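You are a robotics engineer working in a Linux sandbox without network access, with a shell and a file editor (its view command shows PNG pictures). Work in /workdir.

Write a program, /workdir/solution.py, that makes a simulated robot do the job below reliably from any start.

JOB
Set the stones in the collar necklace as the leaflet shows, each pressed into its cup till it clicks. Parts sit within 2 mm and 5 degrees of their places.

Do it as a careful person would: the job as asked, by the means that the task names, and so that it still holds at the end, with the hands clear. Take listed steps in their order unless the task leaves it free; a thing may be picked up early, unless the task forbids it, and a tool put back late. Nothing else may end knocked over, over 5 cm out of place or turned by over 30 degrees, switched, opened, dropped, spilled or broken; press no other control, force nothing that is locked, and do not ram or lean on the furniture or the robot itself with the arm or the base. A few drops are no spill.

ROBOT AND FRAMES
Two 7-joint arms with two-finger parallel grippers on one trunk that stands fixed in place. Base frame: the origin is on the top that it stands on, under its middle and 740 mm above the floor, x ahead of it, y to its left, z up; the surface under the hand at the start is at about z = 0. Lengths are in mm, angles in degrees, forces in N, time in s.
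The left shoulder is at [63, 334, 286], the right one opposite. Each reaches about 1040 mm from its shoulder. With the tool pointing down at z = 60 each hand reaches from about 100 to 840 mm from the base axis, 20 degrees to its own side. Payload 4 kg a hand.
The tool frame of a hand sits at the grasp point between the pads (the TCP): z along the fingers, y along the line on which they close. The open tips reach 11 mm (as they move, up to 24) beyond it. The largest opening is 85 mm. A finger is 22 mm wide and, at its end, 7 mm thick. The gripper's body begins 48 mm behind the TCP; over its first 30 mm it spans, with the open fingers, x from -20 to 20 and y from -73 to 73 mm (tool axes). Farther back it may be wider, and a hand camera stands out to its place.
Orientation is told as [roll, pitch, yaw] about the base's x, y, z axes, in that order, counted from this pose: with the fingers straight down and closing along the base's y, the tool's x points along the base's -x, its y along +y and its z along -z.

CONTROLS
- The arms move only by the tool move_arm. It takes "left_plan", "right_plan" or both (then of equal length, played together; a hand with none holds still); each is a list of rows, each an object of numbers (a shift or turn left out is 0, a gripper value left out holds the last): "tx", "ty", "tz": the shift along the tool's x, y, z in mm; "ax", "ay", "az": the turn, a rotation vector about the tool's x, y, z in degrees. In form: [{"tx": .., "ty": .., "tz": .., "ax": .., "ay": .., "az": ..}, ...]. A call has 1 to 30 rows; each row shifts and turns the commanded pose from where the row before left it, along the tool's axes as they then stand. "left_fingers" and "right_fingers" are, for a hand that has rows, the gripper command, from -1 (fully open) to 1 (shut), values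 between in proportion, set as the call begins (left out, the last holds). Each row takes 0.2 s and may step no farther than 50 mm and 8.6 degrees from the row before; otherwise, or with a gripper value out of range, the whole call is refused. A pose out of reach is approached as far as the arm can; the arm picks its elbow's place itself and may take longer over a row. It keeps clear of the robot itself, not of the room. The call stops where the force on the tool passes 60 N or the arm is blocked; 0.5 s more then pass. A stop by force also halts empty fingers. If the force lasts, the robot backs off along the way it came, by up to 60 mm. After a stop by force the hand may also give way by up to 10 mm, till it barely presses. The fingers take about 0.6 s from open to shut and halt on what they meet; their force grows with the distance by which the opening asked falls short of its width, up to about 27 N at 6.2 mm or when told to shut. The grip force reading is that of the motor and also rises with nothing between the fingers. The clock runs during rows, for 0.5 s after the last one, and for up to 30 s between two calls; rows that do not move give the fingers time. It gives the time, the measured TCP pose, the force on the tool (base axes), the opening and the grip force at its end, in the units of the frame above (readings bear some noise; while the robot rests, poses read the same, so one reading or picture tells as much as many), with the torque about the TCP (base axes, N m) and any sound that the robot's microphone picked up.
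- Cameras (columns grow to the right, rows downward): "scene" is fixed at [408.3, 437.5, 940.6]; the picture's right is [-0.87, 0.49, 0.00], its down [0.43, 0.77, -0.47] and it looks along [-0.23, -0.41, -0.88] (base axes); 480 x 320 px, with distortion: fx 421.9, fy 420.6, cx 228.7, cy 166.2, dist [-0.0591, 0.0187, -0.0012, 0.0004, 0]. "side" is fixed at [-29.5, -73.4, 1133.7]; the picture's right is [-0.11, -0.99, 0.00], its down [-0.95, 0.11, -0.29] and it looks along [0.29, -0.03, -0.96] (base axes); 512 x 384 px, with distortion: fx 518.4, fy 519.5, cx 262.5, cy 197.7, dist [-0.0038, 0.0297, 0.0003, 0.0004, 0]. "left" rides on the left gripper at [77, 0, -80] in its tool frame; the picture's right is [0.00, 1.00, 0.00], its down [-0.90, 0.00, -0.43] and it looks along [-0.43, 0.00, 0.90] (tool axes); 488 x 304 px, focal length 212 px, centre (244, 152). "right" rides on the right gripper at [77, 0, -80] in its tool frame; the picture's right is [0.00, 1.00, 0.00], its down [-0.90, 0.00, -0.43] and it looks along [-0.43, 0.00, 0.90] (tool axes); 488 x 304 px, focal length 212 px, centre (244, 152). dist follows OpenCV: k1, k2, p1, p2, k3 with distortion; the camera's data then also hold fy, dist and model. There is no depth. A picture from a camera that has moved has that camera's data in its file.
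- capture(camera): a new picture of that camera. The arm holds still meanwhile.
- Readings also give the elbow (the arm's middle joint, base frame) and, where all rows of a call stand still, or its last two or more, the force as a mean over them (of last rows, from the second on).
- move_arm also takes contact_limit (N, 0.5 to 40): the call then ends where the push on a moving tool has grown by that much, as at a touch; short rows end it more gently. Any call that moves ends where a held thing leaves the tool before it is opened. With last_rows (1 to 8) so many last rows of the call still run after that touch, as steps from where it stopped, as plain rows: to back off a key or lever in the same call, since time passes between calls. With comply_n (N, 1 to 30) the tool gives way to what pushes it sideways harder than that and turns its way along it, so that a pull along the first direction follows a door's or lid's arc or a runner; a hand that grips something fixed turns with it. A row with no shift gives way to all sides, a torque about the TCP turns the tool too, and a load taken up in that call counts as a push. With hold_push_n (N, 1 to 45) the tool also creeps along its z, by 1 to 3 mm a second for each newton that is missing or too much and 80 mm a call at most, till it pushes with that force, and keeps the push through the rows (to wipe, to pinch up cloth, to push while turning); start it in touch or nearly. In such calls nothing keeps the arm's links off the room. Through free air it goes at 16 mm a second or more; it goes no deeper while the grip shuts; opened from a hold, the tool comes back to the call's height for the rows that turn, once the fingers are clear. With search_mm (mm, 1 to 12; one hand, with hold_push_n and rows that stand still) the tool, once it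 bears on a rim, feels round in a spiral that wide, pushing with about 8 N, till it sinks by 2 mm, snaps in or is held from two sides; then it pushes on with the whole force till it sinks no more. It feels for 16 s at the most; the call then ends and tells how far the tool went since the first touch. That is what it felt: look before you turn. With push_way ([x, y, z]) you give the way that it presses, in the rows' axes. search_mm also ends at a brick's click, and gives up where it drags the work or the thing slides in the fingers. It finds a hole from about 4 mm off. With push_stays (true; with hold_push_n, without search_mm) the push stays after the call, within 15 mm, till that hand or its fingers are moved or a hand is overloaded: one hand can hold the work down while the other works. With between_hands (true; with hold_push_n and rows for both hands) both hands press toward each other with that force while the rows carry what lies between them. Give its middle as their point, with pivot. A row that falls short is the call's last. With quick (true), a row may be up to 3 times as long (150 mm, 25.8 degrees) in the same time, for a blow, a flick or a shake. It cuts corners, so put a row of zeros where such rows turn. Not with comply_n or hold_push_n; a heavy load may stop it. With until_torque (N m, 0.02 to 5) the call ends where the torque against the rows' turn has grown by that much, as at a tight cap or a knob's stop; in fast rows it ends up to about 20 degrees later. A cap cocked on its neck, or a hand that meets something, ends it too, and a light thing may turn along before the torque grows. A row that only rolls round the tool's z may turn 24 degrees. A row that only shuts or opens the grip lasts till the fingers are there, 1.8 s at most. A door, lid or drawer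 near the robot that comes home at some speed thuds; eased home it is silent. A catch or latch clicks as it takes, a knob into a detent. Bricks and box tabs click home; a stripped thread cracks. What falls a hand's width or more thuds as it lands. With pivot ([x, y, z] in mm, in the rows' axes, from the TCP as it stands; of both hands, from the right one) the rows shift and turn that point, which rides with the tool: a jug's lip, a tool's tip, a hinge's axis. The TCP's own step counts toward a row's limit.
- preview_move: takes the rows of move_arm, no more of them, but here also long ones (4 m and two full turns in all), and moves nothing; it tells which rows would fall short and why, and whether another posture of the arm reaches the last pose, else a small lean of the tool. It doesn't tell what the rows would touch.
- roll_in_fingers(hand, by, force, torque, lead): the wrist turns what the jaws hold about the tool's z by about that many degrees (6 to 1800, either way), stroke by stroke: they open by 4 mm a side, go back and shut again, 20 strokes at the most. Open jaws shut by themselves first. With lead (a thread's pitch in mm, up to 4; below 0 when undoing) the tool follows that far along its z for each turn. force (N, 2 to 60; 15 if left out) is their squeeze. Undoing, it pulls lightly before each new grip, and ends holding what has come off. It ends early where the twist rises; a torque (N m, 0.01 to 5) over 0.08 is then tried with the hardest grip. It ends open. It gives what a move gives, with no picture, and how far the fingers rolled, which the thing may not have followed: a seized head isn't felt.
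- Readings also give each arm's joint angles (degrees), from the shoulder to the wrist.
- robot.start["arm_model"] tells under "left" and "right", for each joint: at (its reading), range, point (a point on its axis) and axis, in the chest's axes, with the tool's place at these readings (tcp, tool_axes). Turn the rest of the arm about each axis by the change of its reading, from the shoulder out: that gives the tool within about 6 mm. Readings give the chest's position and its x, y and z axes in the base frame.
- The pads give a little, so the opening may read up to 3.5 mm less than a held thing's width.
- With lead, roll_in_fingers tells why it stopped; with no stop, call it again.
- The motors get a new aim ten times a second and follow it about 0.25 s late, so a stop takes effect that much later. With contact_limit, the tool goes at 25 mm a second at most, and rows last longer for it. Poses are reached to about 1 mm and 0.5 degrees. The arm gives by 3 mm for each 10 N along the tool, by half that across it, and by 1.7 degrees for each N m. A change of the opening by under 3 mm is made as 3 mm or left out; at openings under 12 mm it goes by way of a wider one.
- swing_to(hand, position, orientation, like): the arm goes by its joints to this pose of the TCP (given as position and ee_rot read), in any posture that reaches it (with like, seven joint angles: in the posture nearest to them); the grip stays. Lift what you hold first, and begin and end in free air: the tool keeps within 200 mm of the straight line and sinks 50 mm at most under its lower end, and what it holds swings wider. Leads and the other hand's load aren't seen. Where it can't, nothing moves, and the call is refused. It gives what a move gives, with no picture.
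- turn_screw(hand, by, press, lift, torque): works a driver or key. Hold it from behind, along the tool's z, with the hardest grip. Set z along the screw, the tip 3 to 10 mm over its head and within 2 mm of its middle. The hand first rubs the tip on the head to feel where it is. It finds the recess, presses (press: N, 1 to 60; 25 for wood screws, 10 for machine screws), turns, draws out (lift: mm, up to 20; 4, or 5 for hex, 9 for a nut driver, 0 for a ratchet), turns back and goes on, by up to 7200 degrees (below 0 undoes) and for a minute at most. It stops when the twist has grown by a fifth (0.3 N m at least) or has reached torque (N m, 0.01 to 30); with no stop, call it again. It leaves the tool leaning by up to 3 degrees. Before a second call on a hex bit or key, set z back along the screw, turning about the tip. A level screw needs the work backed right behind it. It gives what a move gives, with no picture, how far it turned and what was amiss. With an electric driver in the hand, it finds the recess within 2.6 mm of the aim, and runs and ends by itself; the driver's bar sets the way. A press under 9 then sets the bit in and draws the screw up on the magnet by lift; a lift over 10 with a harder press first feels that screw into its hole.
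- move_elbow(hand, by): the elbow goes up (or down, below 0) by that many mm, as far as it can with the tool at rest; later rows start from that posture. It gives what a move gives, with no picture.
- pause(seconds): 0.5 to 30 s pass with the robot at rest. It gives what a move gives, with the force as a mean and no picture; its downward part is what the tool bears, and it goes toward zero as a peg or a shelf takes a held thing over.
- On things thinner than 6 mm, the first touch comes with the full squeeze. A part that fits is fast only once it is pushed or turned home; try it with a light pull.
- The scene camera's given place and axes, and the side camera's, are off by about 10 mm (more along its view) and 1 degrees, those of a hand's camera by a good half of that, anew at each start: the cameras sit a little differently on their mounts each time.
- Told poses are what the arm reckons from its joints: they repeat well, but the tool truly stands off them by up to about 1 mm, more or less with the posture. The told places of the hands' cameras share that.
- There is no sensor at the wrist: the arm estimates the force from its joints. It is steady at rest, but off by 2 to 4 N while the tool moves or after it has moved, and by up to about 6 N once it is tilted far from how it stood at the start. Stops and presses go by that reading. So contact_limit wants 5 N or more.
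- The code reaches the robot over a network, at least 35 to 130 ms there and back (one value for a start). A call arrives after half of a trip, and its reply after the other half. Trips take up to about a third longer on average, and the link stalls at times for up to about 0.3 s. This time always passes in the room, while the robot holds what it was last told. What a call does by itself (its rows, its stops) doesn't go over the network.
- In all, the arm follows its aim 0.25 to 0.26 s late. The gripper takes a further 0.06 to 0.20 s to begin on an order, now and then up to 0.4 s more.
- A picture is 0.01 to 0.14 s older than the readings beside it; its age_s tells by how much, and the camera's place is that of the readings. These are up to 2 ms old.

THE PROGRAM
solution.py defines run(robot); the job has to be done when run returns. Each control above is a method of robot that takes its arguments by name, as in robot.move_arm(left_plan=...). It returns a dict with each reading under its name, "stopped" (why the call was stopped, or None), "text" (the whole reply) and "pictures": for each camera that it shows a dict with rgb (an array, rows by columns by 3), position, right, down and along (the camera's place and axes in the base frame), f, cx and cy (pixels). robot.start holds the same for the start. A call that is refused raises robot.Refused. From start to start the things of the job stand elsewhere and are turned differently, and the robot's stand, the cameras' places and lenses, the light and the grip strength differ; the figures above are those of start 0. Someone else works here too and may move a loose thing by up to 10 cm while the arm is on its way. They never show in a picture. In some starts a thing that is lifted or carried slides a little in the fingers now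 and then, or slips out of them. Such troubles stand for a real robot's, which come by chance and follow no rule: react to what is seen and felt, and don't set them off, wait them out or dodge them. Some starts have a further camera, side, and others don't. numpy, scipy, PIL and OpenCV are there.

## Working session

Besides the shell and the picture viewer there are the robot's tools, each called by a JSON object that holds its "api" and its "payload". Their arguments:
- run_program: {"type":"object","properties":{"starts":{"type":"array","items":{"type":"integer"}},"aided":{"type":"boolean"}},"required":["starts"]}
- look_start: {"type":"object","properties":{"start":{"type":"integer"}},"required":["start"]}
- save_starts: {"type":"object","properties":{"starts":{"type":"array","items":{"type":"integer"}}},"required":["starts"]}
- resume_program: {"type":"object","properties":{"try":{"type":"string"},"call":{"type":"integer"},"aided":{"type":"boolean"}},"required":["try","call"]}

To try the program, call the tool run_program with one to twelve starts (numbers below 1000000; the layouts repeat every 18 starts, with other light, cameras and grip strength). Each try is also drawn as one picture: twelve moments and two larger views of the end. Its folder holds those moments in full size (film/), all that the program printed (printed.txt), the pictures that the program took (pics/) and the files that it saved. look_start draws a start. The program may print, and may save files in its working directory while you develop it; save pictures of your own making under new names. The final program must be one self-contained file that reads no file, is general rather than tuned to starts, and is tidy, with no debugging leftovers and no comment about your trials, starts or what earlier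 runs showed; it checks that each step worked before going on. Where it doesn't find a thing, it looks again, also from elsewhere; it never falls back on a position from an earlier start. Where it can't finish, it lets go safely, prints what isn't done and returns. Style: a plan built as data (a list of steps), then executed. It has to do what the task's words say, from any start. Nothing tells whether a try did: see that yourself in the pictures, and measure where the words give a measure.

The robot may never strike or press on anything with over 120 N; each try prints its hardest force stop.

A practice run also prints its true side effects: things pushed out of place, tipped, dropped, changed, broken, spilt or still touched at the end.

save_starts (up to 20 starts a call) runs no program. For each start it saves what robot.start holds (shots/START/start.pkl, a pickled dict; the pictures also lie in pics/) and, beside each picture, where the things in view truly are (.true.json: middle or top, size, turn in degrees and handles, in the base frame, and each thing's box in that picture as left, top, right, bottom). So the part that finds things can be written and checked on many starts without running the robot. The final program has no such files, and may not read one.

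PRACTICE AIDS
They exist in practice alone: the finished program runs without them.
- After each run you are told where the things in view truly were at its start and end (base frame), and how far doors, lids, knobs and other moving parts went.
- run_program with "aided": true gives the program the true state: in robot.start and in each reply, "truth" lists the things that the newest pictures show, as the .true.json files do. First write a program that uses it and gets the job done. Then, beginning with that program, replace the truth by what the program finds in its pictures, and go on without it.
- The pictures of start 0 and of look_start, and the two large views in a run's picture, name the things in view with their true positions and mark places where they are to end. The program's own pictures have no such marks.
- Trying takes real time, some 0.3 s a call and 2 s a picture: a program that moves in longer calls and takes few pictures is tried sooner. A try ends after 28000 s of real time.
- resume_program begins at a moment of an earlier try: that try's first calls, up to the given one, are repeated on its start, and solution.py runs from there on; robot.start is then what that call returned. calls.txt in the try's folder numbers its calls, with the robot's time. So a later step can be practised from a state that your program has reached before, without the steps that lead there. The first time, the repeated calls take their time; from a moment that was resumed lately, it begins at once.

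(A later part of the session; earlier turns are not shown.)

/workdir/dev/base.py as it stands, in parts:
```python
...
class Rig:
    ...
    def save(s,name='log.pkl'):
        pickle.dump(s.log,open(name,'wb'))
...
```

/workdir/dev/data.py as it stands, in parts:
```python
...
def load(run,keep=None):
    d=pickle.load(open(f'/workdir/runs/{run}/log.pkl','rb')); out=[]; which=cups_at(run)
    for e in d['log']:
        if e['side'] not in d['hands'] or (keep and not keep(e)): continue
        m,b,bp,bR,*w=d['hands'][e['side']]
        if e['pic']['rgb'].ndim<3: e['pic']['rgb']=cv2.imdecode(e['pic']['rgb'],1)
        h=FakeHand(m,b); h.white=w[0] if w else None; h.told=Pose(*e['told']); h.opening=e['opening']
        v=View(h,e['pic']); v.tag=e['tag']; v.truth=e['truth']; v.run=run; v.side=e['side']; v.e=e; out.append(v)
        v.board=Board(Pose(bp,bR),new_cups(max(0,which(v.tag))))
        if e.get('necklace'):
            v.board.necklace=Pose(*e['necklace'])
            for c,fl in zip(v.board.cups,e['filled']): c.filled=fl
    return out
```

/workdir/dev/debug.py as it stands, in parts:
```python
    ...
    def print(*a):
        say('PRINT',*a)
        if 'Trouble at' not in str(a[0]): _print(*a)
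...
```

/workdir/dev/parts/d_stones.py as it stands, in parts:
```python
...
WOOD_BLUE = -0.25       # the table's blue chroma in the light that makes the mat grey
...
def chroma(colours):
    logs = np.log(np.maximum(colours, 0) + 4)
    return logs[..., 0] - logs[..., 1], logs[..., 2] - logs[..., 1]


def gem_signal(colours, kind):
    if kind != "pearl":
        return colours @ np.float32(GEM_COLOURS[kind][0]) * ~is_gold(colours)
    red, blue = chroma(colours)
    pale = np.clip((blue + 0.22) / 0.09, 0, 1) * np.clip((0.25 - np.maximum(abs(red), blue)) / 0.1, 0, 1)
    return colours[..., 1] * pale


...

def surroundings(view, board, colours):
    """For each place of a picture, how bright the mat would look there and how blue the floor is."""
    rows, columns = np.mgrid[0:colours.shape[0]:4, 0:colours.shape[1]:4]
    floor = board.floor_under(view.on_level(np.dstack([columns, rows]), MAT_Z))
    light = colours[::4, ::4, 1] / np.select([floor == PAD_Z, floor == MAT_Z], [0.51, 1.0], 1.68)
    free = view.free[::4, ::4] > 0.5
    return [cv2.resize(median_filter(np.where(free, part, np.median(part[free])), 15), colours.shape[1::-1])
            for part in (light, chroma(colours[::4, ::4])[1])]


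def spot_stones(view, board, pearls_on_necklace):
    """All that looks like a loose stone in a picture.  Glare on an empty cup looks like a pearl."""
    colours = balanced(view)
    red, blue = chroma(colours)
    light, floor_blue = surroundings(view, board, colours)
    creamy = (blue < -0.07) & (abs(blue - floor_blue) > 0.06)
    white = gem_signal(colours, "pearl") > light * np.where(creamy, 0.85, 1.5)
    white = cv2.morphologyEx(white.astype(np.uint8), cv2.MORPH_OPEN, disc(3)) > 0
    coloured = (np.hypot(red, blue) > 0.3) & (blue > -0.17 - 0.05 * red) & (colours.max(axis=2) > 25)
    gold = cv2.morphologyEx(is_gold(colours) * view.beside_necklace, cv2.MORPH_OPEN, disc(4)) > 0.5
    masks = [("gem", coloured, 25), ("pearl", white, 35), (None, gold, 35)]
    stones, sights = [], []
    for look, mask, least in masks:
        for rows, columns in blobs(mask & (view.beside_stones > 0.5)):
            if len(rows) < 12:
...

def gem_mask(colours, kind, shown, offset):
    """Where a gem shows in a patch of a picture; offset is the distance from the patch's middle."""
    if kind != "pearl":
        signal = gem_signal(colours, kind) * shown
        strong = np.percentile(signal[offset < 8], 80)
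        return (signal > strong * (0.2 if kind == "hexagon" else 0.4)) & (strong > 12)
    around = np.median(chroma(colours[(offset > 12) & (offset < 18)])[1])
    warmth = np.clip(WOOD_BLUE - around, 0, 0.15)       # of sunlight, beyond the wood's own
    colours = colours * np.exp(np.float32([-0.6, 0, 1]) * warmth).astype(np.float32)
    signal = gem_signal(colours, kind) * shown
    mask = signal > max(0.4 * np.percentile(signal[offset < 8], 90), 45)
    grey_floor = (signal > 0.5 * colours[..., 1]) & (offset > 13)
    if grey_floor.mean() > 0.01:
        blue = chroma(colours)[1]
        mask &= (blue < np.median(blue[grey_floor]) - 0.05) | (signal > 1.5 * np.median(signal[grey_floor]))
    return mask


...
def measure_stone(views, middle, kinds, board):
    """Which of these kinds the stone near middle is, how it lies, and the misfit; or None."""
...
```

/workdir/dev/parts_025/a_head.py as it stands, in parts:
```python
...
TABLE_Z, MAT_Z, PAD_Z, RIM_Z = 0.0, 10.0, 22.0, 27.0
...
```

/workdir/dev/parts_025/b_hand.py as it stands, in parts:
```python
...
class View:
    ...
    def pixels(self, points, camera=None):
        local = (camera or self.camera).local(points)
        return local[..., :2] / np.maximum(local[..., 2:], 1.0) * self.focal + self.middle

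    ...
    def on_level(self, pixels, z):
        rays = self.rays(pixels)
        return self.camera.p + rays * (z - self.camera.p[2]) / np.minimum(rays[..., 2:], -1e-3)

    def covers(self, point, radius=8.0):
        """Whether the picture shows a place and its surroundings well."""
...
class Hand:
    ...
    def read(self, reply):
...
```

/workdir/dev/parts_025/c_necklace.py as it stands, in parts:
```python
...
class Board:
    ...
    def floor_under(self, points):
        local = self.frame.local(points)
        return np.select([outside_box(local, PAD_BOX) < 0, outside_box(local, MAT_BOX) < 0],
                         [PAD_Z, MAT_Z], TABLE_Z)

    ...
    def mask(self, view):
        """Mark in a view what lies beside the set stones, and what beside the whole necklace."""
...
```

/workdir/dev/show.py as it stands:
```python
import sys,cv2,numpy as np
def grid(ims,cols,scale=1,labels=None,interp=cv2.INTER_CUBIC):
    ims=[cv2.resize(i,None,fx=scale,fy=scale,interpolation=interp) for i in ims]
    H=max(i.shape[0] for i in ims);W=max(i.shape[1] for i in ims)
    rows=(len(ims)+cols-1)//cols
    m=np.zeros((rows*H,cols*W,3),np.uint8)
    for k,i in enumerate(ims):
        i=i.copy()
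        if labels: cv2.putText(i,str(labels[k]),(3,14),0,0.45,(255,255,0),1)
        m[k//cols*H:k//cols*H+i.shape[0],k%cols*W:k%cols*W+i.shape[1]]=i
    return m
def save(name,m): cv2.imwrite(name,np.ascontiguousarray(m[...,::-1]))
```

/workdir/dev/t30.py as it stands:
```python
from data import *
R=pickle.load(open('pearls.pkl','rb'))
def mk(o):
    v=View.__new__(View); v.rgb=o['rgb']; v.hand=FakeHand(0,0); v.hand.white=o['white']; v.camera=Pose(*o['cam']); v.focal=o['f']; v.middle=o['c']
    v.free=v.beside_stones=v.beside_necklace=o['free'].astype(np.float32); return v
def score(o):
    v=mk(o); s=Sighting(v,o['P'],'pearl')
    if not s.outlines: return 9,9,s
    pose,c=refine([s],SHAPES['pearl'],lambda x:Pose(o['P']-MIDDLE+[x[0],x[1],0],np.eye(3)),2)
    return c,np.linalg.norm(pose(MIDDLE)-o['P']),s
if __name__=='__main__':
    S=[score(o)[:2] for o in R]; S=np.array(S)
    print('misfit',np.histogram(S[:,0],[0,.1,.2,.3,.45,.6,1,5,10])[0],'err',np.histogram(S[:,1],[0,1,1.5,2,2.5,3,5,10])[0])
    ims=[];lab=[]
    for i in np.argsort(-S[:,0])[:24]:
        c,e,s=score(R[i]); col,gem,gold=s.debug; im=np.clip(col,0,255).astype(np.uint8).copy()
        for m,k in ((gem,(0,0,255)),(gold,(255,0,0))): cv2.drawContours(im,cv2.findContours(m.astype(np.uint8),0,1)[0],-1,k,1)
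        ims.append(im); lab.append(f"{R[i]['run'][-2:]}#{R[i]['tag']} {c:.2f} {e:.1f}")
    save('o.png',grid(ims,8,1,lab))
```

```bash
cd /workdir/dev; cat > t32.py <<'E'
# pearl spotting: present code against a variant, over logged views
from data import *
import collections,os,inspect
src=open('parts/d_stones.py').read()
body=src[src.index('def spot_stones'):src.index('def gem_mask')]
old='''    white = gem_signal(colours, "pearl") > light'''
assert old in body
exec(body.replace('def spot_stones','def spot2').replace(old,'''    white = gem_signal(colours*np.exp(np.float32([-0.6,0,1])*np.clip(WOOD_BLUE-floor_blue,0,0.15)[...,None]), "pearl") > light'''))
runs=[os.path.basename(r) for r in sorted(glob.glob('../runs/02[01345]_*')) if os.path.exists(r+'/log.pkl')]
runs=runs[int(sys.argv[1])::2]; C=collections.Counter()
for r in runs:
    for v in load(r,lambda e:15<e['tag']<200 and 'held' not in e):
        b=v.board; b.mask(v)
        T=[t for t in v.truth if 'stone' in t['name']]
        for name,f in (('old',spot_stones),('new',spot2)):
            S=f(v,b,False)
            for t in T:
                P=np.array(t['centre'],float)
                if t['name'].startswith('pearl') and P[2]<22 and v.covers(P,16):
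                    m=[s for s in S if np.linalg.norm((s.middle-P)[:2])<14]
                    res='miss' if not m else 'ok' if m[0].kind=='pearl' else 'gold'
                    C[name,res]+=1
                    if res=='miss': print(name,'miss',r,v.tag,P,t['tilt'],round(np.linalg.norm(P-v.camera.p)),flush=True)
            for s in S:
                if s.kind=='pearl' and not any(np.linalg.norm((s.middle-t['centre'])[:2])<14 for t in T):
                    C[name,'false']+=1; print(name,'false',r,v.tag,s.middle,flush=True)
print(sorted(C.items()))
E
(timeout 560 python t32.py 0 > o1.txt 2>&1 &); timeout 560 python t32.py 1 > o2.txt 2>&1; sleep 15; cat o1.txt o2.txt
```

```text
old miss 020_start22 48 [226.  17.  16.] 0 347
new miss 020_start22 48 [226.  17.  16.] 0 347
old false 020_start26 63 [219.84 152.    16.  ]
new false 020_start26 63 [219.84 152.    16.  ]
old false 020_start32 42 [105.31 123.4    6.  ]
new false 020_start32 42 [105.31 123.4    6.  ]
old false 020_start32 45 [217.47 254.37   6.  ]
old false 020_start32 45 [185.36 240.6    6.  ]
new false 020_start32 45 [217.47 254.37   6.  ]
new false 020_start32 45 [185.36 240.6    6.  ]
old false 020_start32 51 [ 98.67 145.96   6.  ]
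new false 020_start32 51 [ 98.67 145.96   6.  ]
old miss 020_start32 71 [189.  30.   7.] 90 199
new miss 020_start32 71 [189.  30.   7.] 90 199
old miss 020_start32 74 [189.  30.   7.] 90 238
new miss 020_start32 74 [189.  30.   7.] 90 238
old false 021_start26 60 [221.13 155.59  16.  ]
new false 021_start26 60 [221.13 155.59  16.  ]
old false 021_start36 62 [223.71   0.94  16.  ]
new false 021_start36 62 [223.71   0.94  16.  ]
old false 023_start49 147 [370.56 -70.32  28.  ]
new false 023_start49 147 [370.56 -70.32  28.  ]
old false 024_start56 105 [250.89 262.36   6.  ]
new false 024_start56 105 [250.89 262.36   6.  ]
old false 024_start56 165 [212.47 356.46   6.  ]
new false 024_start56 165 [212.47 356.46   6.  ]
old miss 024_start68 69 [268.  83.  16.] 0 338
new miss 024_start68 69 [268.  83.  16.] 0 338
[(('new', 'false'), 10), (('new', 'gold'), 45), (('new', 'miss'), 4), (('new', 'ok'), 739), (('old', 'false'), 10), (('old', 'gold'), 51), (('old', 'miss'), 4), (('old', 'ok'), 733)]
old miss 020_start28 78 [169.  72.   7.] 90 156
new miss 020_start28 78 [169.  72.   7.] 90 156
new false 021_start37 59 [206.95 243.62   6.  ]
old false 021_start37 71 [211.44 221.66  16.  ]
new false 021_start37 71 [209.58 242.72   6.  ]
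new false 021_start37 71 [211.4  221.78  16.  ]
old false 021_start37 74 [211.22 221.49  16.  ]
new false 021_start37 74 [211.17 221.66  16.  ]
old miss 021_start37 77 [142. 237.   6.] 0 182
old false 021_start37 77 [213.96 222.85  16.  ]
new false 021_start37 77 [213.92 222.86  16.  ]
old false 021_start37 80 [211.19 221.39  16.  ]
new false 021_start37 80 [211.14 221.49  16.  ]
old miss 021_start37 83 [142. 237.   6.] 0 182
old false 021_start37 83 [213.21 222.5   16.  ]
new false 021_start37 83 [213.16 222.57  16.  ]
old false 021_start37 89 [210.95 227.81  16.  ]
new false 021_start37 89 [210.95 227.81  16.  ]
old false 021_start37 136 [214.87 220.47  16.  ]
new false 021_start37 136 [214.8  220.54  16.  ]
old false 021_start37 140 [212.85 221.56  16.  ]
new false 021_start37 140 [213.12 221.81  16.  ]
old false 021_start37 143 [220.89 222.52  16.  ]
new false 021_start37 143 [220.81 222.55  16.  ]
old miss 021_start50 26 [189.  30.   7.] 90 305
new miss 021_start50 26 [189.  30.   7.] 90 305
old miss 021_start50 29 [189.  30.   7.] 90 292
new miss 021_start50 29 [189.  30.   7.] 90 292
new false 023_start37 47 [219.13 225.63  16.  ]
old false 023_start37 79 [214.23 223.81  16.  ]
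new false 023_start37 79 [214.15 224.05  16.  ]
old false 023_start37 82 [211.41 221.07  16.  ]
new false 023_start37 82 [211.36 221.25  16.  ]
old false 023_start37 85 [215.16 222.43  16.  ]
new false 023_start37 85 [215.16 222.43  16.  ]
old false 023_start37 88 [212.49 222.29  16.  ]
new false 023_start37 88 [212.38 222.44  16.  ]
old false 023_start37 91 [208.49 221.74  16.  ]
new false 023_start37 91 [208.47 221.84  16.  ]
old false 023_start37 94 [212.29 219.16  16.  ]
new false 023_start37 94 [212.21 219.21  16.  ]
old false 023_start37 97 [211.16 220.13  16.  ]
new false 023_start37 97 [211.09 220.18  16.  ]
old false 023_start37 143 [207.77 219.4   16.  ]
new false 023_start37 143 [208.11 219.54  16.  ]
old false 023_start37 163 [211.64 221.85  16.  ]
new false 023_start37 163 [211.56 222.01  16.  ]
old false 023_start37 166 [215.82 225.86  16.  ]
new false 023_start37 166 [212.85 245.23   6.  ]
new false 023_start37 166 [215.71 225.92  16.  ]
old false 023_start37 169 [210.96 222.55  16.  ]
new false 023_start37 169 [210.87 222.63  16.  ]
old false 023_start37 172 [208.26 219.47  16.  ]
new false 023_start37 172 [208.11 219.79  16.  ]
new false 023_start37 175 [203.06 242.71   6.  ]
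old false 023_start37 178 [209.61 228.71  16.  ]
new false 023_start37 178 [209.61 228.71  16.  ]
old false 023_start37 181 [211.02 228.58  16.  ]
new false 023_start37 181 [211.02 228.58  16.  ]
old miss 023_start40 29 [144.  31.   6.] 0 313
new miss 023_start40 29 [144.  31.   6.] 0 313
old false 023_start43 56 [216.14 222.77  16.  ]
new false 023_start43 56 [216.11 222.89  16.  ]
old miss 023_start43 59 [192. 298.   6.] 0 354
new miss 023_start43 59 [192. 298.   6.] 0 354
old false 023_start43 71 [214.41 220.88  16.  ]
new false 023_start43 71 [214.24 221.17  16.  ]
old false 023_start43 146 [217.47 220.98  16.  ]
new false 023_start43 146 [217.24 221.13  16.  ]
old miss 023_start51 57 [191. 264.   7.] 90 331
new miss 023_start51 57 [191. 264.   7.] 90 331
old miss 024_start58 44 [190.  89.   7.] 90 298
new miss 024_start58 44 [190.  89.   7.] 90 298
old false 025_start61 45 [225.93 218.58  16.  ]
new false 025_start61 45 [225.78 218.65  16.  ]
old false 025_start61 57 [215.35 222.36  16.  ]
new false 025_start61 57 [215.28 222.87  16.  ]
old false 025_start61 60 [212.34 222.32  16.  ]
new false 025_start61 60 [211.97 223.22  16.  ]
old miss 025_start61 63 [137. 119.   6.] 0 231
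old false 025_start61 63 [218.14 224.53  16.  ]
new miss 025_start61 63 [137. 119.   6.] 0 231
new false 025_start61 63 [217.89 224.64  16.  ]
old false 025_start61 66 [215.7  223.89  16.  ]
new false 025_start61 66 [215.58 223.95  16.  ]
old false 025_start61 69 [219.63 225.44  16.  ]
new false 025_start61 69 [218.86 225.76  16.  ]
old false 025_start61 75 [218.06 219.97  16.  ]
new false 025_start61 75 [217.76 220.11  16.  ]
old false 025_start61 79 [215.56 222.32  16.  ]
new false 025_start61 79 [215.6 222.4  16. ]
old false 025_start61 82 [212.77 223.19  16.  ]
new false 025_start61 82 [212.79 223.7   16.  ]
old false 025_start61 85 [214.62 219.35  16.  ]
new false 025_start61 85 [214.52 219.53  16.  ]
old false 025_start61 88 [212.2  224.46  16.  ]
new false 025_start61 88 [212.2  225.19  16.  ]
old false 025_start61 94 [207.7  221.02  16.  ]
new false 025_start61 94 [207.7  221.11  16.  ]
old false 025_start61 101 [207.09 216.74  16.  ]
new false 025_start61 101 [207.1  216.81  16.  ]
old false 025_start61 121 [212.05 222.25  16.  ]
old false 025_start61 121 [286.58 224.21  16.  ]
new false 025_start61 121 [212.19 222.77  16.  ]
new false 025_start61 121 [288.95 224.85  16.  ]
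old false 025_start61 124 [217.47 225.13  16.  ]
old false 025_start61 124 [214.48 171.4   16.  ]
new false 025_start61 124 [217.2  225.37  16.  ]
new false 025_start61 124 [214.33 171.4   16.  ]
old false 025_start61 127 [210.73 221.47  16.  ]
new false 025_start61 127 [211.01 222.09  16.  ]
old false 025_start61 130 [217.01 224.98  16.  ]
new false 025_start61 130 [216.78 225.15  16.  ]
old false 025_start61 133 [210.97 226.88  16.  ]
new false 025_start61 133 [210.97 226.92  16.  ]
old false 025_start61 136 [212.5  223.53  16.  ]
new false 025_start61 136 [212.48 223.56  16.  ]
old false 025_start61 156 [215.16 222.78  16.  ]
new false 025_start61 156 [215.12 222.94  16.  ]
old false 025_start61 159 [211.26 222.14  16.  ]
old false 025_start61 159 [286.74 224.36  16.  ]
new false 025_start61 159 [211.29 222.83  16.  ]
new false 025_start61 159 [286.93 224.61  16.  ]
old false 025_start61 162 [214.41 219.48  16.  ]
new false 025_start61 162 [214.35 219.82  16.  ]
old false 025_start61 165 [210.06 223.25  16.  ]
new false 025_start61 165 [210.32 224.16  16.  ]
old miss 025_start61 168 [192. 298.   6.] 0 143
old false 025_start61 171 [218.16 226.86  16.  ]
new false 025_start61 171 [217.93 226.96  16.  ]
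old false 025_start61 178 [218.02 225.95  16.  ]
new false 025_start61 178 [217.89 226.16  16.  ]
old false 025_start61 181 [242.   224.64  16.  ]
new false 025_start61 181 [242.02 224.83  16.  ]
old miss 025_start74 68 [136.  35.   6.] 0 373
new miss 025_start74 68 [136.  35.   6.] 0 373
old miss 025_start87 78 [130.  92.   6.] 180 150
new miss 025_start87 78 [130.  92.   6.] 180 150
[(('new', 'false'), 60), (('new', 'gold'), 92), (('new', 'miss'), 10), (('new', 'ok'), 851), (('old', 'false'), 55), (('old', 'gold'), 95), (('old', 'miss'), 13), (('old', 'ok'), 845)]
```

```bash
cd /workdir/dev; cat > t33.py <<'E'
from data import *
ims=[];lab=[]
for r,tags,P in (('025_start61',(57,79,121,124,159,181),None),('023_start37',(79,88,166),None),('023_start43',(56,71,146),None)):
    for v in load(r,lambda e:e['tag'] in tags):
        im=v.rgb.copy(); v.board.mask(v)
        for s in spot_stones(v,v.board,False):
            p=v.pixels(s.middle); cv2.putText(im,str(s.kind)[:4],(int(p[0])+12,int(p[1])),0,0.4,(255,255,0),1)
            if s.kind=='pearl' and not any(np.linalg.norm((s.middle-t['centre'])[:2])<14 for t in v.truth):
                cv2.circle(im,tuple(int(x) for x in p),14,(255,0,0),1)
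                res=measure_stone([v],s.middle,{'pearl'},v.board); print(r,v.tag,s.middle,round(np.linalg.norm(s.middle-v.camera.p)),res and (round(res[1].tilt),round(res[2],2)))
        ims.append(im); lab.append(f'{r} {v.tag}')
save('o.png',grid(ims,3,1,lab))
E
python t33.py; grep -n -E "fit pearl|Trouble" ../runs/025_start61/dbg.txt | cut -c1-170 | head -60
```

```text
025_start61 57 [215.35 222.36  16.  ] 228 None
025_start61 79 [215.56 222.32  16.  ] 143 None
025_start61 121 [212.05 222.25  16.  ] 143 None
025_start61 121 [286.58 224.21  16.  ] 174 None
025_start61 124 [217.47 225.13  16.  ] 142 None
025_start61 124 [214.48 171.4   16.  ] 167 None
025_start61 159 [211.26 222.14  16.  ] 142 None
025_start61 159 [286.74 224.36  16.  ] 173 None
025_start61 181 [242.   224.64  16.  ] 193 None
023_start37 79 [214.23 223.81  16.  ] 231 (0, np.float64(1.25))
023_start37 88 [212.49 222.29  16.  ] 138 (90, np.float64(1.07))
023_start37 166 [215.82 225.86  16.  ] 137 None
023_start43 56 [216.14 222.77  16.  ] 223 None
023_start43 71 [214.41 220.88  16.  ] 163 None
023_start43 146 [217.47 220.98  16.  ] 136 None
15:#60   fit pearl 1 None T:squa [248.0, 181.0, 16.0] y-7.0 t0
16:#63   fit pearl 2 None T:squa [248.0, 181.0, 16.0] y-7.0 t0
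17:#63   fit pearl 1 None T:squa [248.0, 181.0, 16.0] y-7.0 t0
18:#66   fit pearl 2 None T:squa [248.0, 181.0, 16.0] y-7.0 t0
19:#66   fit pearl 1 None T:squa [248.0, 181.0, 16.0] y-7.0 t0
20:#69   fit pearl 2 None T:oval [271.0, 228.0, 16.0] y34.0 t0
21:#69   fit pearl 1 None T:oval [271.0, 228.0, 16.0] y34.0 t0
22:#72   fit pearl 1 (pearl [187.5 164.0 5.20] 0.00 45.97 0.08) T:pear [186.0, 164.0, 6.0] y173.0 t0
24:#75 PRINT Trouble at "step 2, set pearl": the stone doesn't lie as it did.
25:#79   fit pearl 1 None T:squa [248.0, 181.0, 16.0] y-7.0 t0
26:#82   fit pearl 2 None T:squa [248.0, 181.0, 16.0] y-7.0 t0
27:#82   fit pearl 1 None T:squa [248.0, 181.0, 16.0] y-7.0 t0
28:#85   fit pearl 2 None T:squa [248.0, 181.0, 16.0] y-7.0 t0
29:#85   fit pearl 1 None T:squa [248.0, 181.0, 16.0] y-7.0 t0
30:#88   fit pearl 2 None T:squa [248.0, 181.0, 16.0] y-7.0 t0
31:#88   fit pearl 1 None T:squa [248.0, 181.0, 16.0] y-7.0 t0
32:#91   fit pearl 1 (pearl [137.8 120.2 5.20] 0.00 -149.08 0.20) T:pear [137.0, 119.0, 6.0] y14.0 t0
34:#94   fit pearl 2 (pearl [137.8 121.1 5.20] 0.00 -148.70 0.67) T:pear [137.0, 119.0, 6.0] y14.0 t0
35:#94   fit pearl 1 (pearl [137.8 121.1 5.20] 0.00 -29.62 0.84) T:pear [137.0, 119.0, 6.0] y14.0 t0
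36:#94 PRINT Trouble at "step 2, set pearl": the stone doesn't lie as it did.
37:#98   fit pearl 1 (pearl [169.6 83.7 5.20] 0.00 75.45 0.15) T:pear [169.0, 83.0, 6.0] y-156.0 t0
39:#101   fit pearl 2 (pearl [169.4 83.2 5.20] 0.00 27.39 0.22) T:pear [169.0, 83.0, 6.0] y-156.0 t0
49:#121   fit pearl 1 None T:squa [248.0, 181.0, 16.0] y-7.0 t0
50:#124   fit pearl 2 None T:oval [271.0, 228.0, 16.0] y34.0 t0
51:#124   fit pearl 1 None T:oval [271.0, 228.0, 16.0] y34.0 t0
52:#127   fit pearl 2 None T:squa [248.0, 181.0, 16.0] y-7.0 t0
53:#127   fit pearl 1 None T:squa [248.0, 181.0, 16.0] y-7.0 t0
54:#130   fit pearl 2 None T:squa [248.0, 181.0, 16.0] y-7.0 t0
55:#130   fit pearl 1 None T:squa [248.0, 181.0, 16.0] y-7.0 t0
56:#133   fit pearl 1 (pearl [131.4 233.9 5.20] 0.00 -118.79 0.13) T:pear [130.0, 233.0, 6.0] y173.0 t0
58:#136   fit pearl 2 (pearl [130.9 233.8 5.20] 0.00 -117.16 0.12) T:pear [130.0, 233.0, 6.0] y173.0 t0
68:#156   fit pearl 1 None T:squa [248.0, 181.0, 16.0] y-7.0 t0
69:#159   fit pearl 2 None T:squa [248.0, 181.0, 16.0] y-7.0 t0
70:#159   fit pearl 1 None T:squa [248.0, 181.0, 16.0] y-7.0 t0
71:#162   fit pearl 2 None T:squa [248.0, 181.0, 16.0] y-7.0 t0
72:#162   fit pearl 1 None T:squa [248.0, 181.0, 16.0] y-7.0 t0
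73:#165   fit pearl 2 None T:squa [248.0, 181.0, 16.0] y-7.0 t0
74:#165   fit pearl 1 None T:squa [248.0, 181.0, 16.0] y-7.0 t0
75:#168   fit pearl 1 (pearl [198.3 301.3 6.76] 90.00 -73.29 1.33) T:pear [192.0, 298.0, 6.0] y-114.0 t0
76:#171   fit pearl 2 (pearl [192.6 298.5 5.20] 0.00 -17.54 0.82) T:pear [192.0, 298.0, 6.0] y-114.0 t0
77:#171   fit pearl 1 (pearl [192.6 298.5 5.20] 0.00 10.31 0.11) T:pear [192.0, 298.0, 6.0] y-114.0 t0
79:#174   fit pearl 2 (pearl [194.8 299.1 5.20] 0.00 -145.67 0.69) T:pear [192.0, 298.0, 6.0] y-114.0 t0
80:#174   fit pearl 1 (pearl [195.0 299.2 5.20] 0.00 -154.12 0.87) T:pear [192.0, 298.0, 6.0] y-114.0 t0
81:#174 PRINT Trouble at "step 2, set pearl": the stone doesn't lie as it did.
82:#178   fit pearl 1 (pearl [193.6 299.0 5.20] 0.00 -17.90 0.30) T:pear [192.0, 298.0, 6.0] y-114.0 t0
84:#181   fit pearl 2 (pearl [193.2 298.9 5.20] 0.00 73.72 0.53) T:pear [192.0, 298.0, 6.0] y-114.0 t0
96:#206   fit pearl 1 None T:squa [248.0, 181.0, 16.0] y-7.0 t0
97:#209   fit pearl 2 None T:squa [248.0, 181.0, 16.0] y-7.0 t0
98:#209   fit pearl 1 None T:squa [248.0, 181.0, 16.0] y-7.0 t0
99:#212   fit pearl 2 None T:squa [248.0, 181.0, 16.0] y-7.0 t0
100:#212   fit pearl 1 None T:squa [248.0, 181.0, 16.0] y-7.0 t0
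101:#215   fit pearl 2 None T:squa [248.0, 181.0, 16.0] y-7.0 t0
102:#215   fit pearl 1 None T:squa [248.0, 181.0, 16.0] y-7.0 t0
103:#218   fit pearl 1 (pearl [137.0 120.0 5.20] 0.00 -106.41 0.36) T:pear [137.0, 119.0, 6.0] y14.0 t0
104:#221   fit pearl 2 (pearl [137.9 120.9 5.20] 0.00 15.26 0.25) T:pear [137.0, 119.0, 6.0] y14.0 t0
106:#224   fit pearl 3 (pearl [137.7 121.3 5.20] 0.00 165.69 0.56) T:pear [137.0, 119.0, 6.0] y14.0 t0
```

View /workdir/dev/o.png

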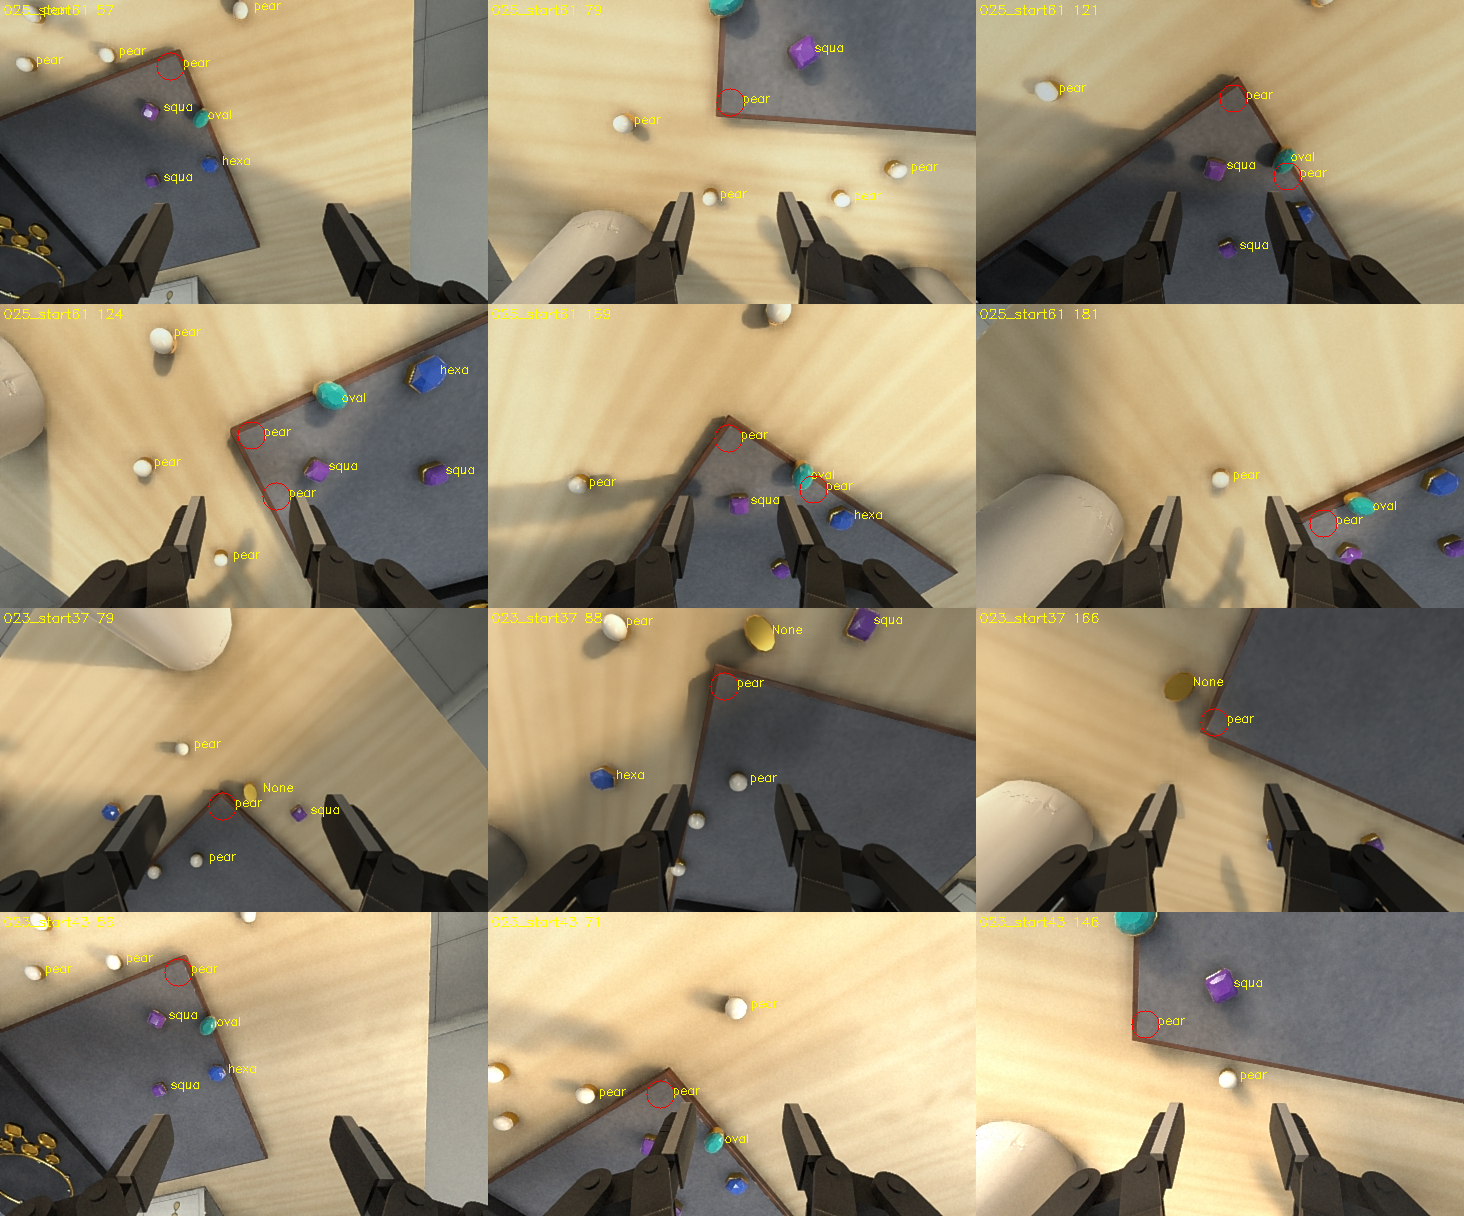

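```bash
cd /workdir/dev; cat > t32.py <<'E'
# pearl spotting: variants, over logged views
from data import *
import collections,os
src=open('parts/d_stones.py').read()
body=src[src.index('def spot_stones'):src.index('def gem_mask')]
def surr2(view, board, colours):
    rows, columns = np.mgrid[0:colours.shape[0]:4, 0:colours.shape[1]:4]
    floor = board.floor_under(view.on_level(np.dstack([columns, rows]), MAT_Z))
    light = colours[::4, ::4, 1] / np.select([floor == PAD_Z, floor == MAT_Z], [0.51, 1.0], 1.68)
    own = np.where(floor == TABLE_Z, WOOD_BLUE, 0.0)
    free = view.free[::4, ::4] > 0.5
    light, tint = (median_filter(np.where(free, part, np.median(part[free])), 15) for part in (light, chroma(colours[::4, ::4])[1] - own))
    return [cv2.resize(part, colours.shape[1::-1]) for part in (light, own + tint)]
old='''    white = gem_signal(colours, "pearl") > light'''
warm='''    white = gem_signal(colours*np.exp(np.float32([-0.6,0,1])*np.clip(WOOD_BLUE-floor_blue,0,0.15)[...,None]), "pearl") > light'''
b2=body.replace('surroundings(','surr2(')
exec(b2.replace('def spot_stones','def spot2')); exec(b2.replace('def spot_stones','def spot3').replace(old,warm))
runs=[os.path.basename(r) for r in sorted(glob.glob('../runs/02[01345]_*')) if os.path.exists(r+'/log.pkl')]
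runs=runs[int(sys.argv[1])::2]; C=collections.Counter()
for r in runs:
    for v in load(r,lambda e:15<e['tag']<200 and 'held' not in e):
        b=v.board; b.mask(v)
        T=[t for t in v.truth if 'stone' in t['name']]
        for name,f in (('v2',spot2),('v3',spot3)):
            S=f(v,b,False)
            for t in T:
                P=np.array(t['centre'],float)
                if t['name'].startswith('pearl') and P[2]<22 and v.covers(P,16):
                    m=[s for s in S if np.linalg.norm((s.middle-P)[:2])<14]
                    res='miss' if not m else 'ok' if m[0].kind=='pearl' else 'gold'
                    C[name,res]+=1
                    if res=='miss': print(name,'miss',r,v.tag,P,t['tilt'],round(np.linalg.norm(P-v.camera.p)),flush=True)
            for s in S:
                if s.kind=='pearl' and not any(np.linalg.norm((s.middle-t['centre'])[:2])<14 for t in T):
                    C[name,'false']+=1; print(name,'false',r,v.tag,s.middle,flush=True)
print(sorted(C.items()))
E
(timeout 560 python t32.py 0 > o1.txt 2>&1 &); timeout 560 python t32.py 1 > o2.txt 2>&1; sleep 15; cat o1.txt o2.txt | sort | cut -c1-220
```

```text
[(('v2', 'false'), 10), (('v2', 'gold'), 51), (('v2', 'miss'), 4), (('v2', 'ok'), 733), (('v3', 'false'), 11), (('v3', 'gold'), 45), (('v3', 'miss'), 4), (('v3', 'ok'), 739)]
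[(('v2', 'false'), 2), (('v2', 'gold'), 95), (('v2', 'miss'), 13), (('v2', 'ok'), 845), (('v3', 'false'), 12), (('v3', 'gold'), 92), (('v3', 'miss'), 10), (('v3', 'ok'), 851)]
v2 false 020_start26 63 [219.84 152.    16.  ]
v2 false 020_start32 42 [105.31 123.4    6.  ]
v2 false 020_start32 45 [185.36 240.6    6.  ]
v2 false 020_start32 45 [217.47 254.37   6.  ]
v2 false 020_start32 51 [ 98.67 145.96   6.  ]
v2 false 021_start26 60 [221.13 155.59  16.  ]
v2 false 021_start36 62 [223.71   0.94  16.  ]
v2 false 023_start37 169 [210.47 225.99  16.  ]
v2 false 023_start49 147 [370.56 -70.32  28.  ]
v2 false 024_start56 105 [250.89 262.36   6.  ]
v2 false 024_start56 165 [212.47 356.46   6.  ]
v2 false 025_start61 127 [209.7 159.5  16. ]
v2 miss 020_start22 48 [226.  17.  16.] 0 347
v2 miss 020_start28 78 [169.  72.   7.] 90 156
v2 miss 020_start32 71 [189.  30.   7.] 90 199
v2 miss 020_start32 74 [189.  30.   7.] 90 238
v2 miss 021_start37 77 [142. 237.   6.] 0 182
v2 miss 021_start37 83 [142. 237.   6.] 0 182
v2 miss 021_start50 26 [189.  30.   7.] 90 305
v2 miss 021_start50 29 [189.  30.   7.] 90 292
v2 miss 023_start40 29 [144.  31.   6.] 0 313
v2 miss 023_start43 59 [192. 298.   6.] 0 354
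v2 miss 023_start51 57 [191. 264.   7.] 90 331
v2 miss 024_start58 44 [190.  89.   7.] 90 298
v2 miss 024_start68 69 [268.  83.  16.] 0 338
v2 miss 025_start61 168 [192. 298.   6.] 0 143
v2 miss 025_start61 63 [137. 119.   6.] 0 231
v2 miss 025_start74 68 [136.  35.   6.] 0 373
v2 miss 025_start87 78 [130.  92.   6.] 180 150
v3 false 020_start26 63 [219.84 152.    16.  ]
v3 false 020_start32 42 [105.31 123.4    6.  ]
v3 false 020_start32 45 [185.36 240.6    6.  ]
v3 false 020_start32 45 [217.47 254.37   6.  ]
v3 false 020_start32 51 [ 98.67 145.96   6.  ]
v3 false 021_start26 60 [221.13 155.59  16.  ]
v3 false 021_start36 62 [223.71   0.94  16.  ]
v3 false 021_start37 143 [216.17 242.64   6.  ]
v3 false 021_start37 59 [208.   243.52   6.  ]
v3 false 021_start37 71 [210.45 242.43   6.  ]
v3 false 021_start37 77 [212.95 244.22   6.  ]
v3 false 021_start37 83 [212.51 243.25   6.  ]
v3 false 023_start37 163 [208.51 243.     6.  ]
v3 false 023_start37 166 [212.82 243.25   6.  ]
v3 false 023_start37 169 [210.47 225.99  16.  ]
v3 false 023_start37 175 [204.49 241.98   6.  ]
v3 false 023_start37 97 [208.09 241.91   6.  ]
v3 false 023_start49 147 [370.56 -70.32  28.  ]
v3 false 024_start56 105 [250.89 262.36   6.  ]
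v3 false 024_start56 165 [212.47 356.46   6.  ]
v3 false 025_start61 127 [209.7 159.5  16. ]
v3 false 025_start61 72 [200.17 185.08   6.  ]
v3 false 025_start73 29 [150.76  56.95   6.  ]
v3 miss 020_start22 48 [226.  17.  16.] 0 347
v3 miss 020_start28 78 [169.  72.   7.] 90 156
v3 miss 020_start32 71 [189.  30.   7.] 90 199
v3 miss 020_start32 74 [189.  30.   7.] 90 238
v3 miss 021_start50 26 [189.  30.   7.] 90 305
v3 miss 021_start50 29 [189.  30.   7.] 90 292
v3 miss 023_start40 29 [144.  31.   6.] 0 313
v3 miss 023_start43 59 [192. 298.   6.] 0 354
v3 miss 023_start51 57 [191. 264.   7.] 90 331
v3 miss 024_start58 44 [190.  89.   7.] 90 298
v3 miss 024_start68 69 [268.  83.  16.] 0 338
v3 miss 025_start61 63 [137. 119.   6.] 0 231
v3 miss 025_start74 68 [136.  35.   6.] 0 373
v3 miss 025_start87 78 [130.  92.   6.] 180 150
```

```bash
cd /workdir/dev; python - <<'E'
p='parts/d_stones.py'; s=open(p).read()
old=s[s.index('    free = view.free[::4, ::4] > 0.5'):s.index('def spot_stones')]
new='''    own_blue, free = WOOD_BLUE * (floor == TABLE_Z), view.free[::4, ::4] > 0.5
    light, tint = (median_filter(np.where(free, part, np.median(part[free])), 15)
                   for part in (light, chroma(colours[::4, ::4])[1] - own_blue))
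    return [cv2.resize(part, colours.shape[1::-1]) for part in (light, own_blue + tint)]


'''
s=s.replace(old,new)
old=s[s.index('    around = np.median(chroma'):s.index('    mask = signal > max(0.4')]
new='''    floor_blue = np.median(chroma(colours[(offset > 12) & (offset < 18)])[1])
    warmth = np.clip(WOOD_BLUE - floor_blue, 0, 0.15)       # of sunlight, beyond the wood's own
    colours = colours * np.exp(np.array([-0.6, 0, 1]) * warmth)
    signal = gem_signal(colours, kind) * shown
'''
s=s.replace(old,new)
open(p,'w').write(s)
E
python t30.py; python t33.py; ./build.sh final; grep -n -i -E "DBG|debug|say\(|truth|LOG|EXPERIMENT" ../solution.py; awk 'length>120' ../solution.py | wc -l; diff parts_025/d_stones.py parts/d_stones.py
```

```text
misfit [422  81   4   1   0   0   0   0] err [355 122  29   2   0   0   0]
1777 solution.py
624:    image, score = np.log(brightness(view) + 10), 0.0
762:    logs = np.log(np.maximum(colours, 0) + 4)
763:    return logs[..., 0] - logs[..., 1], logs[..., 2] - logs[..., 1]
824:    white = cv2.morphologyEx(white.astype(np.uint8), cv2.MORPH_OPEN, disc(3)) > 0
826:    gold = cv2.morphologyEx(is_gold(colours) * view.beside_necklace, cv2.MORPH_OPEN, disc(4)) > 0.5
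894:        whole = self.nearest(cv2.morphologyEx((gem | gold).astype(np.uint8), cv2.MORPH_CLOSE, disc(13)), offset)
916:        mask = cv2.morphologyEx(mask.astype(np.uint8), cv2.MORPH_OPEN, disc(7))
0
15a16
> WOOD_BLUE = -0.25       # the table's blue chroma in the light that makes the mat grey
122,124c123,126
<     free = view.free[::4, ::4] > 0.5
<     return [cv2.resize(median_filter(np.where(free, part, np.median(part[free])), 15), colours.shape[1::-1])
<             for part in (light, chroma(colours[::4, ::4])[1])]
---
>     own_blue, free = WOOD_BLUE * (floor == TABLE_Z), view.free[::4, ::4] > 0.5
>     light, tint = (median_filter(np.where(free, part, np.median(part[free])), 15)
>                    for part in (light, chroma(colours[::4, ::4])[1] - own_blue))
>     return [cv2.resize(part, colours.shape[1::-1]) for part in (light, own_blue + tint)]
167d168
<     signal = gem_signal(colours, kind) * shown
168a170
>         signal = gem_signal(colours, kind) * shown
170a173,176
>     floor_blue = np.median(chroma(colours[(offset > 12) & (offset < 18)])[1])
>     warmth = np.clip(WOOD_BLUE - floor_blue, 0, 0.15)       # of sunlight, beyond the wood's own
>     colours = colours * np.exp(np.array([-0.6, 0, 1]) * warmth)
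>     signal = gem_signal(colours, kind) * shown
```

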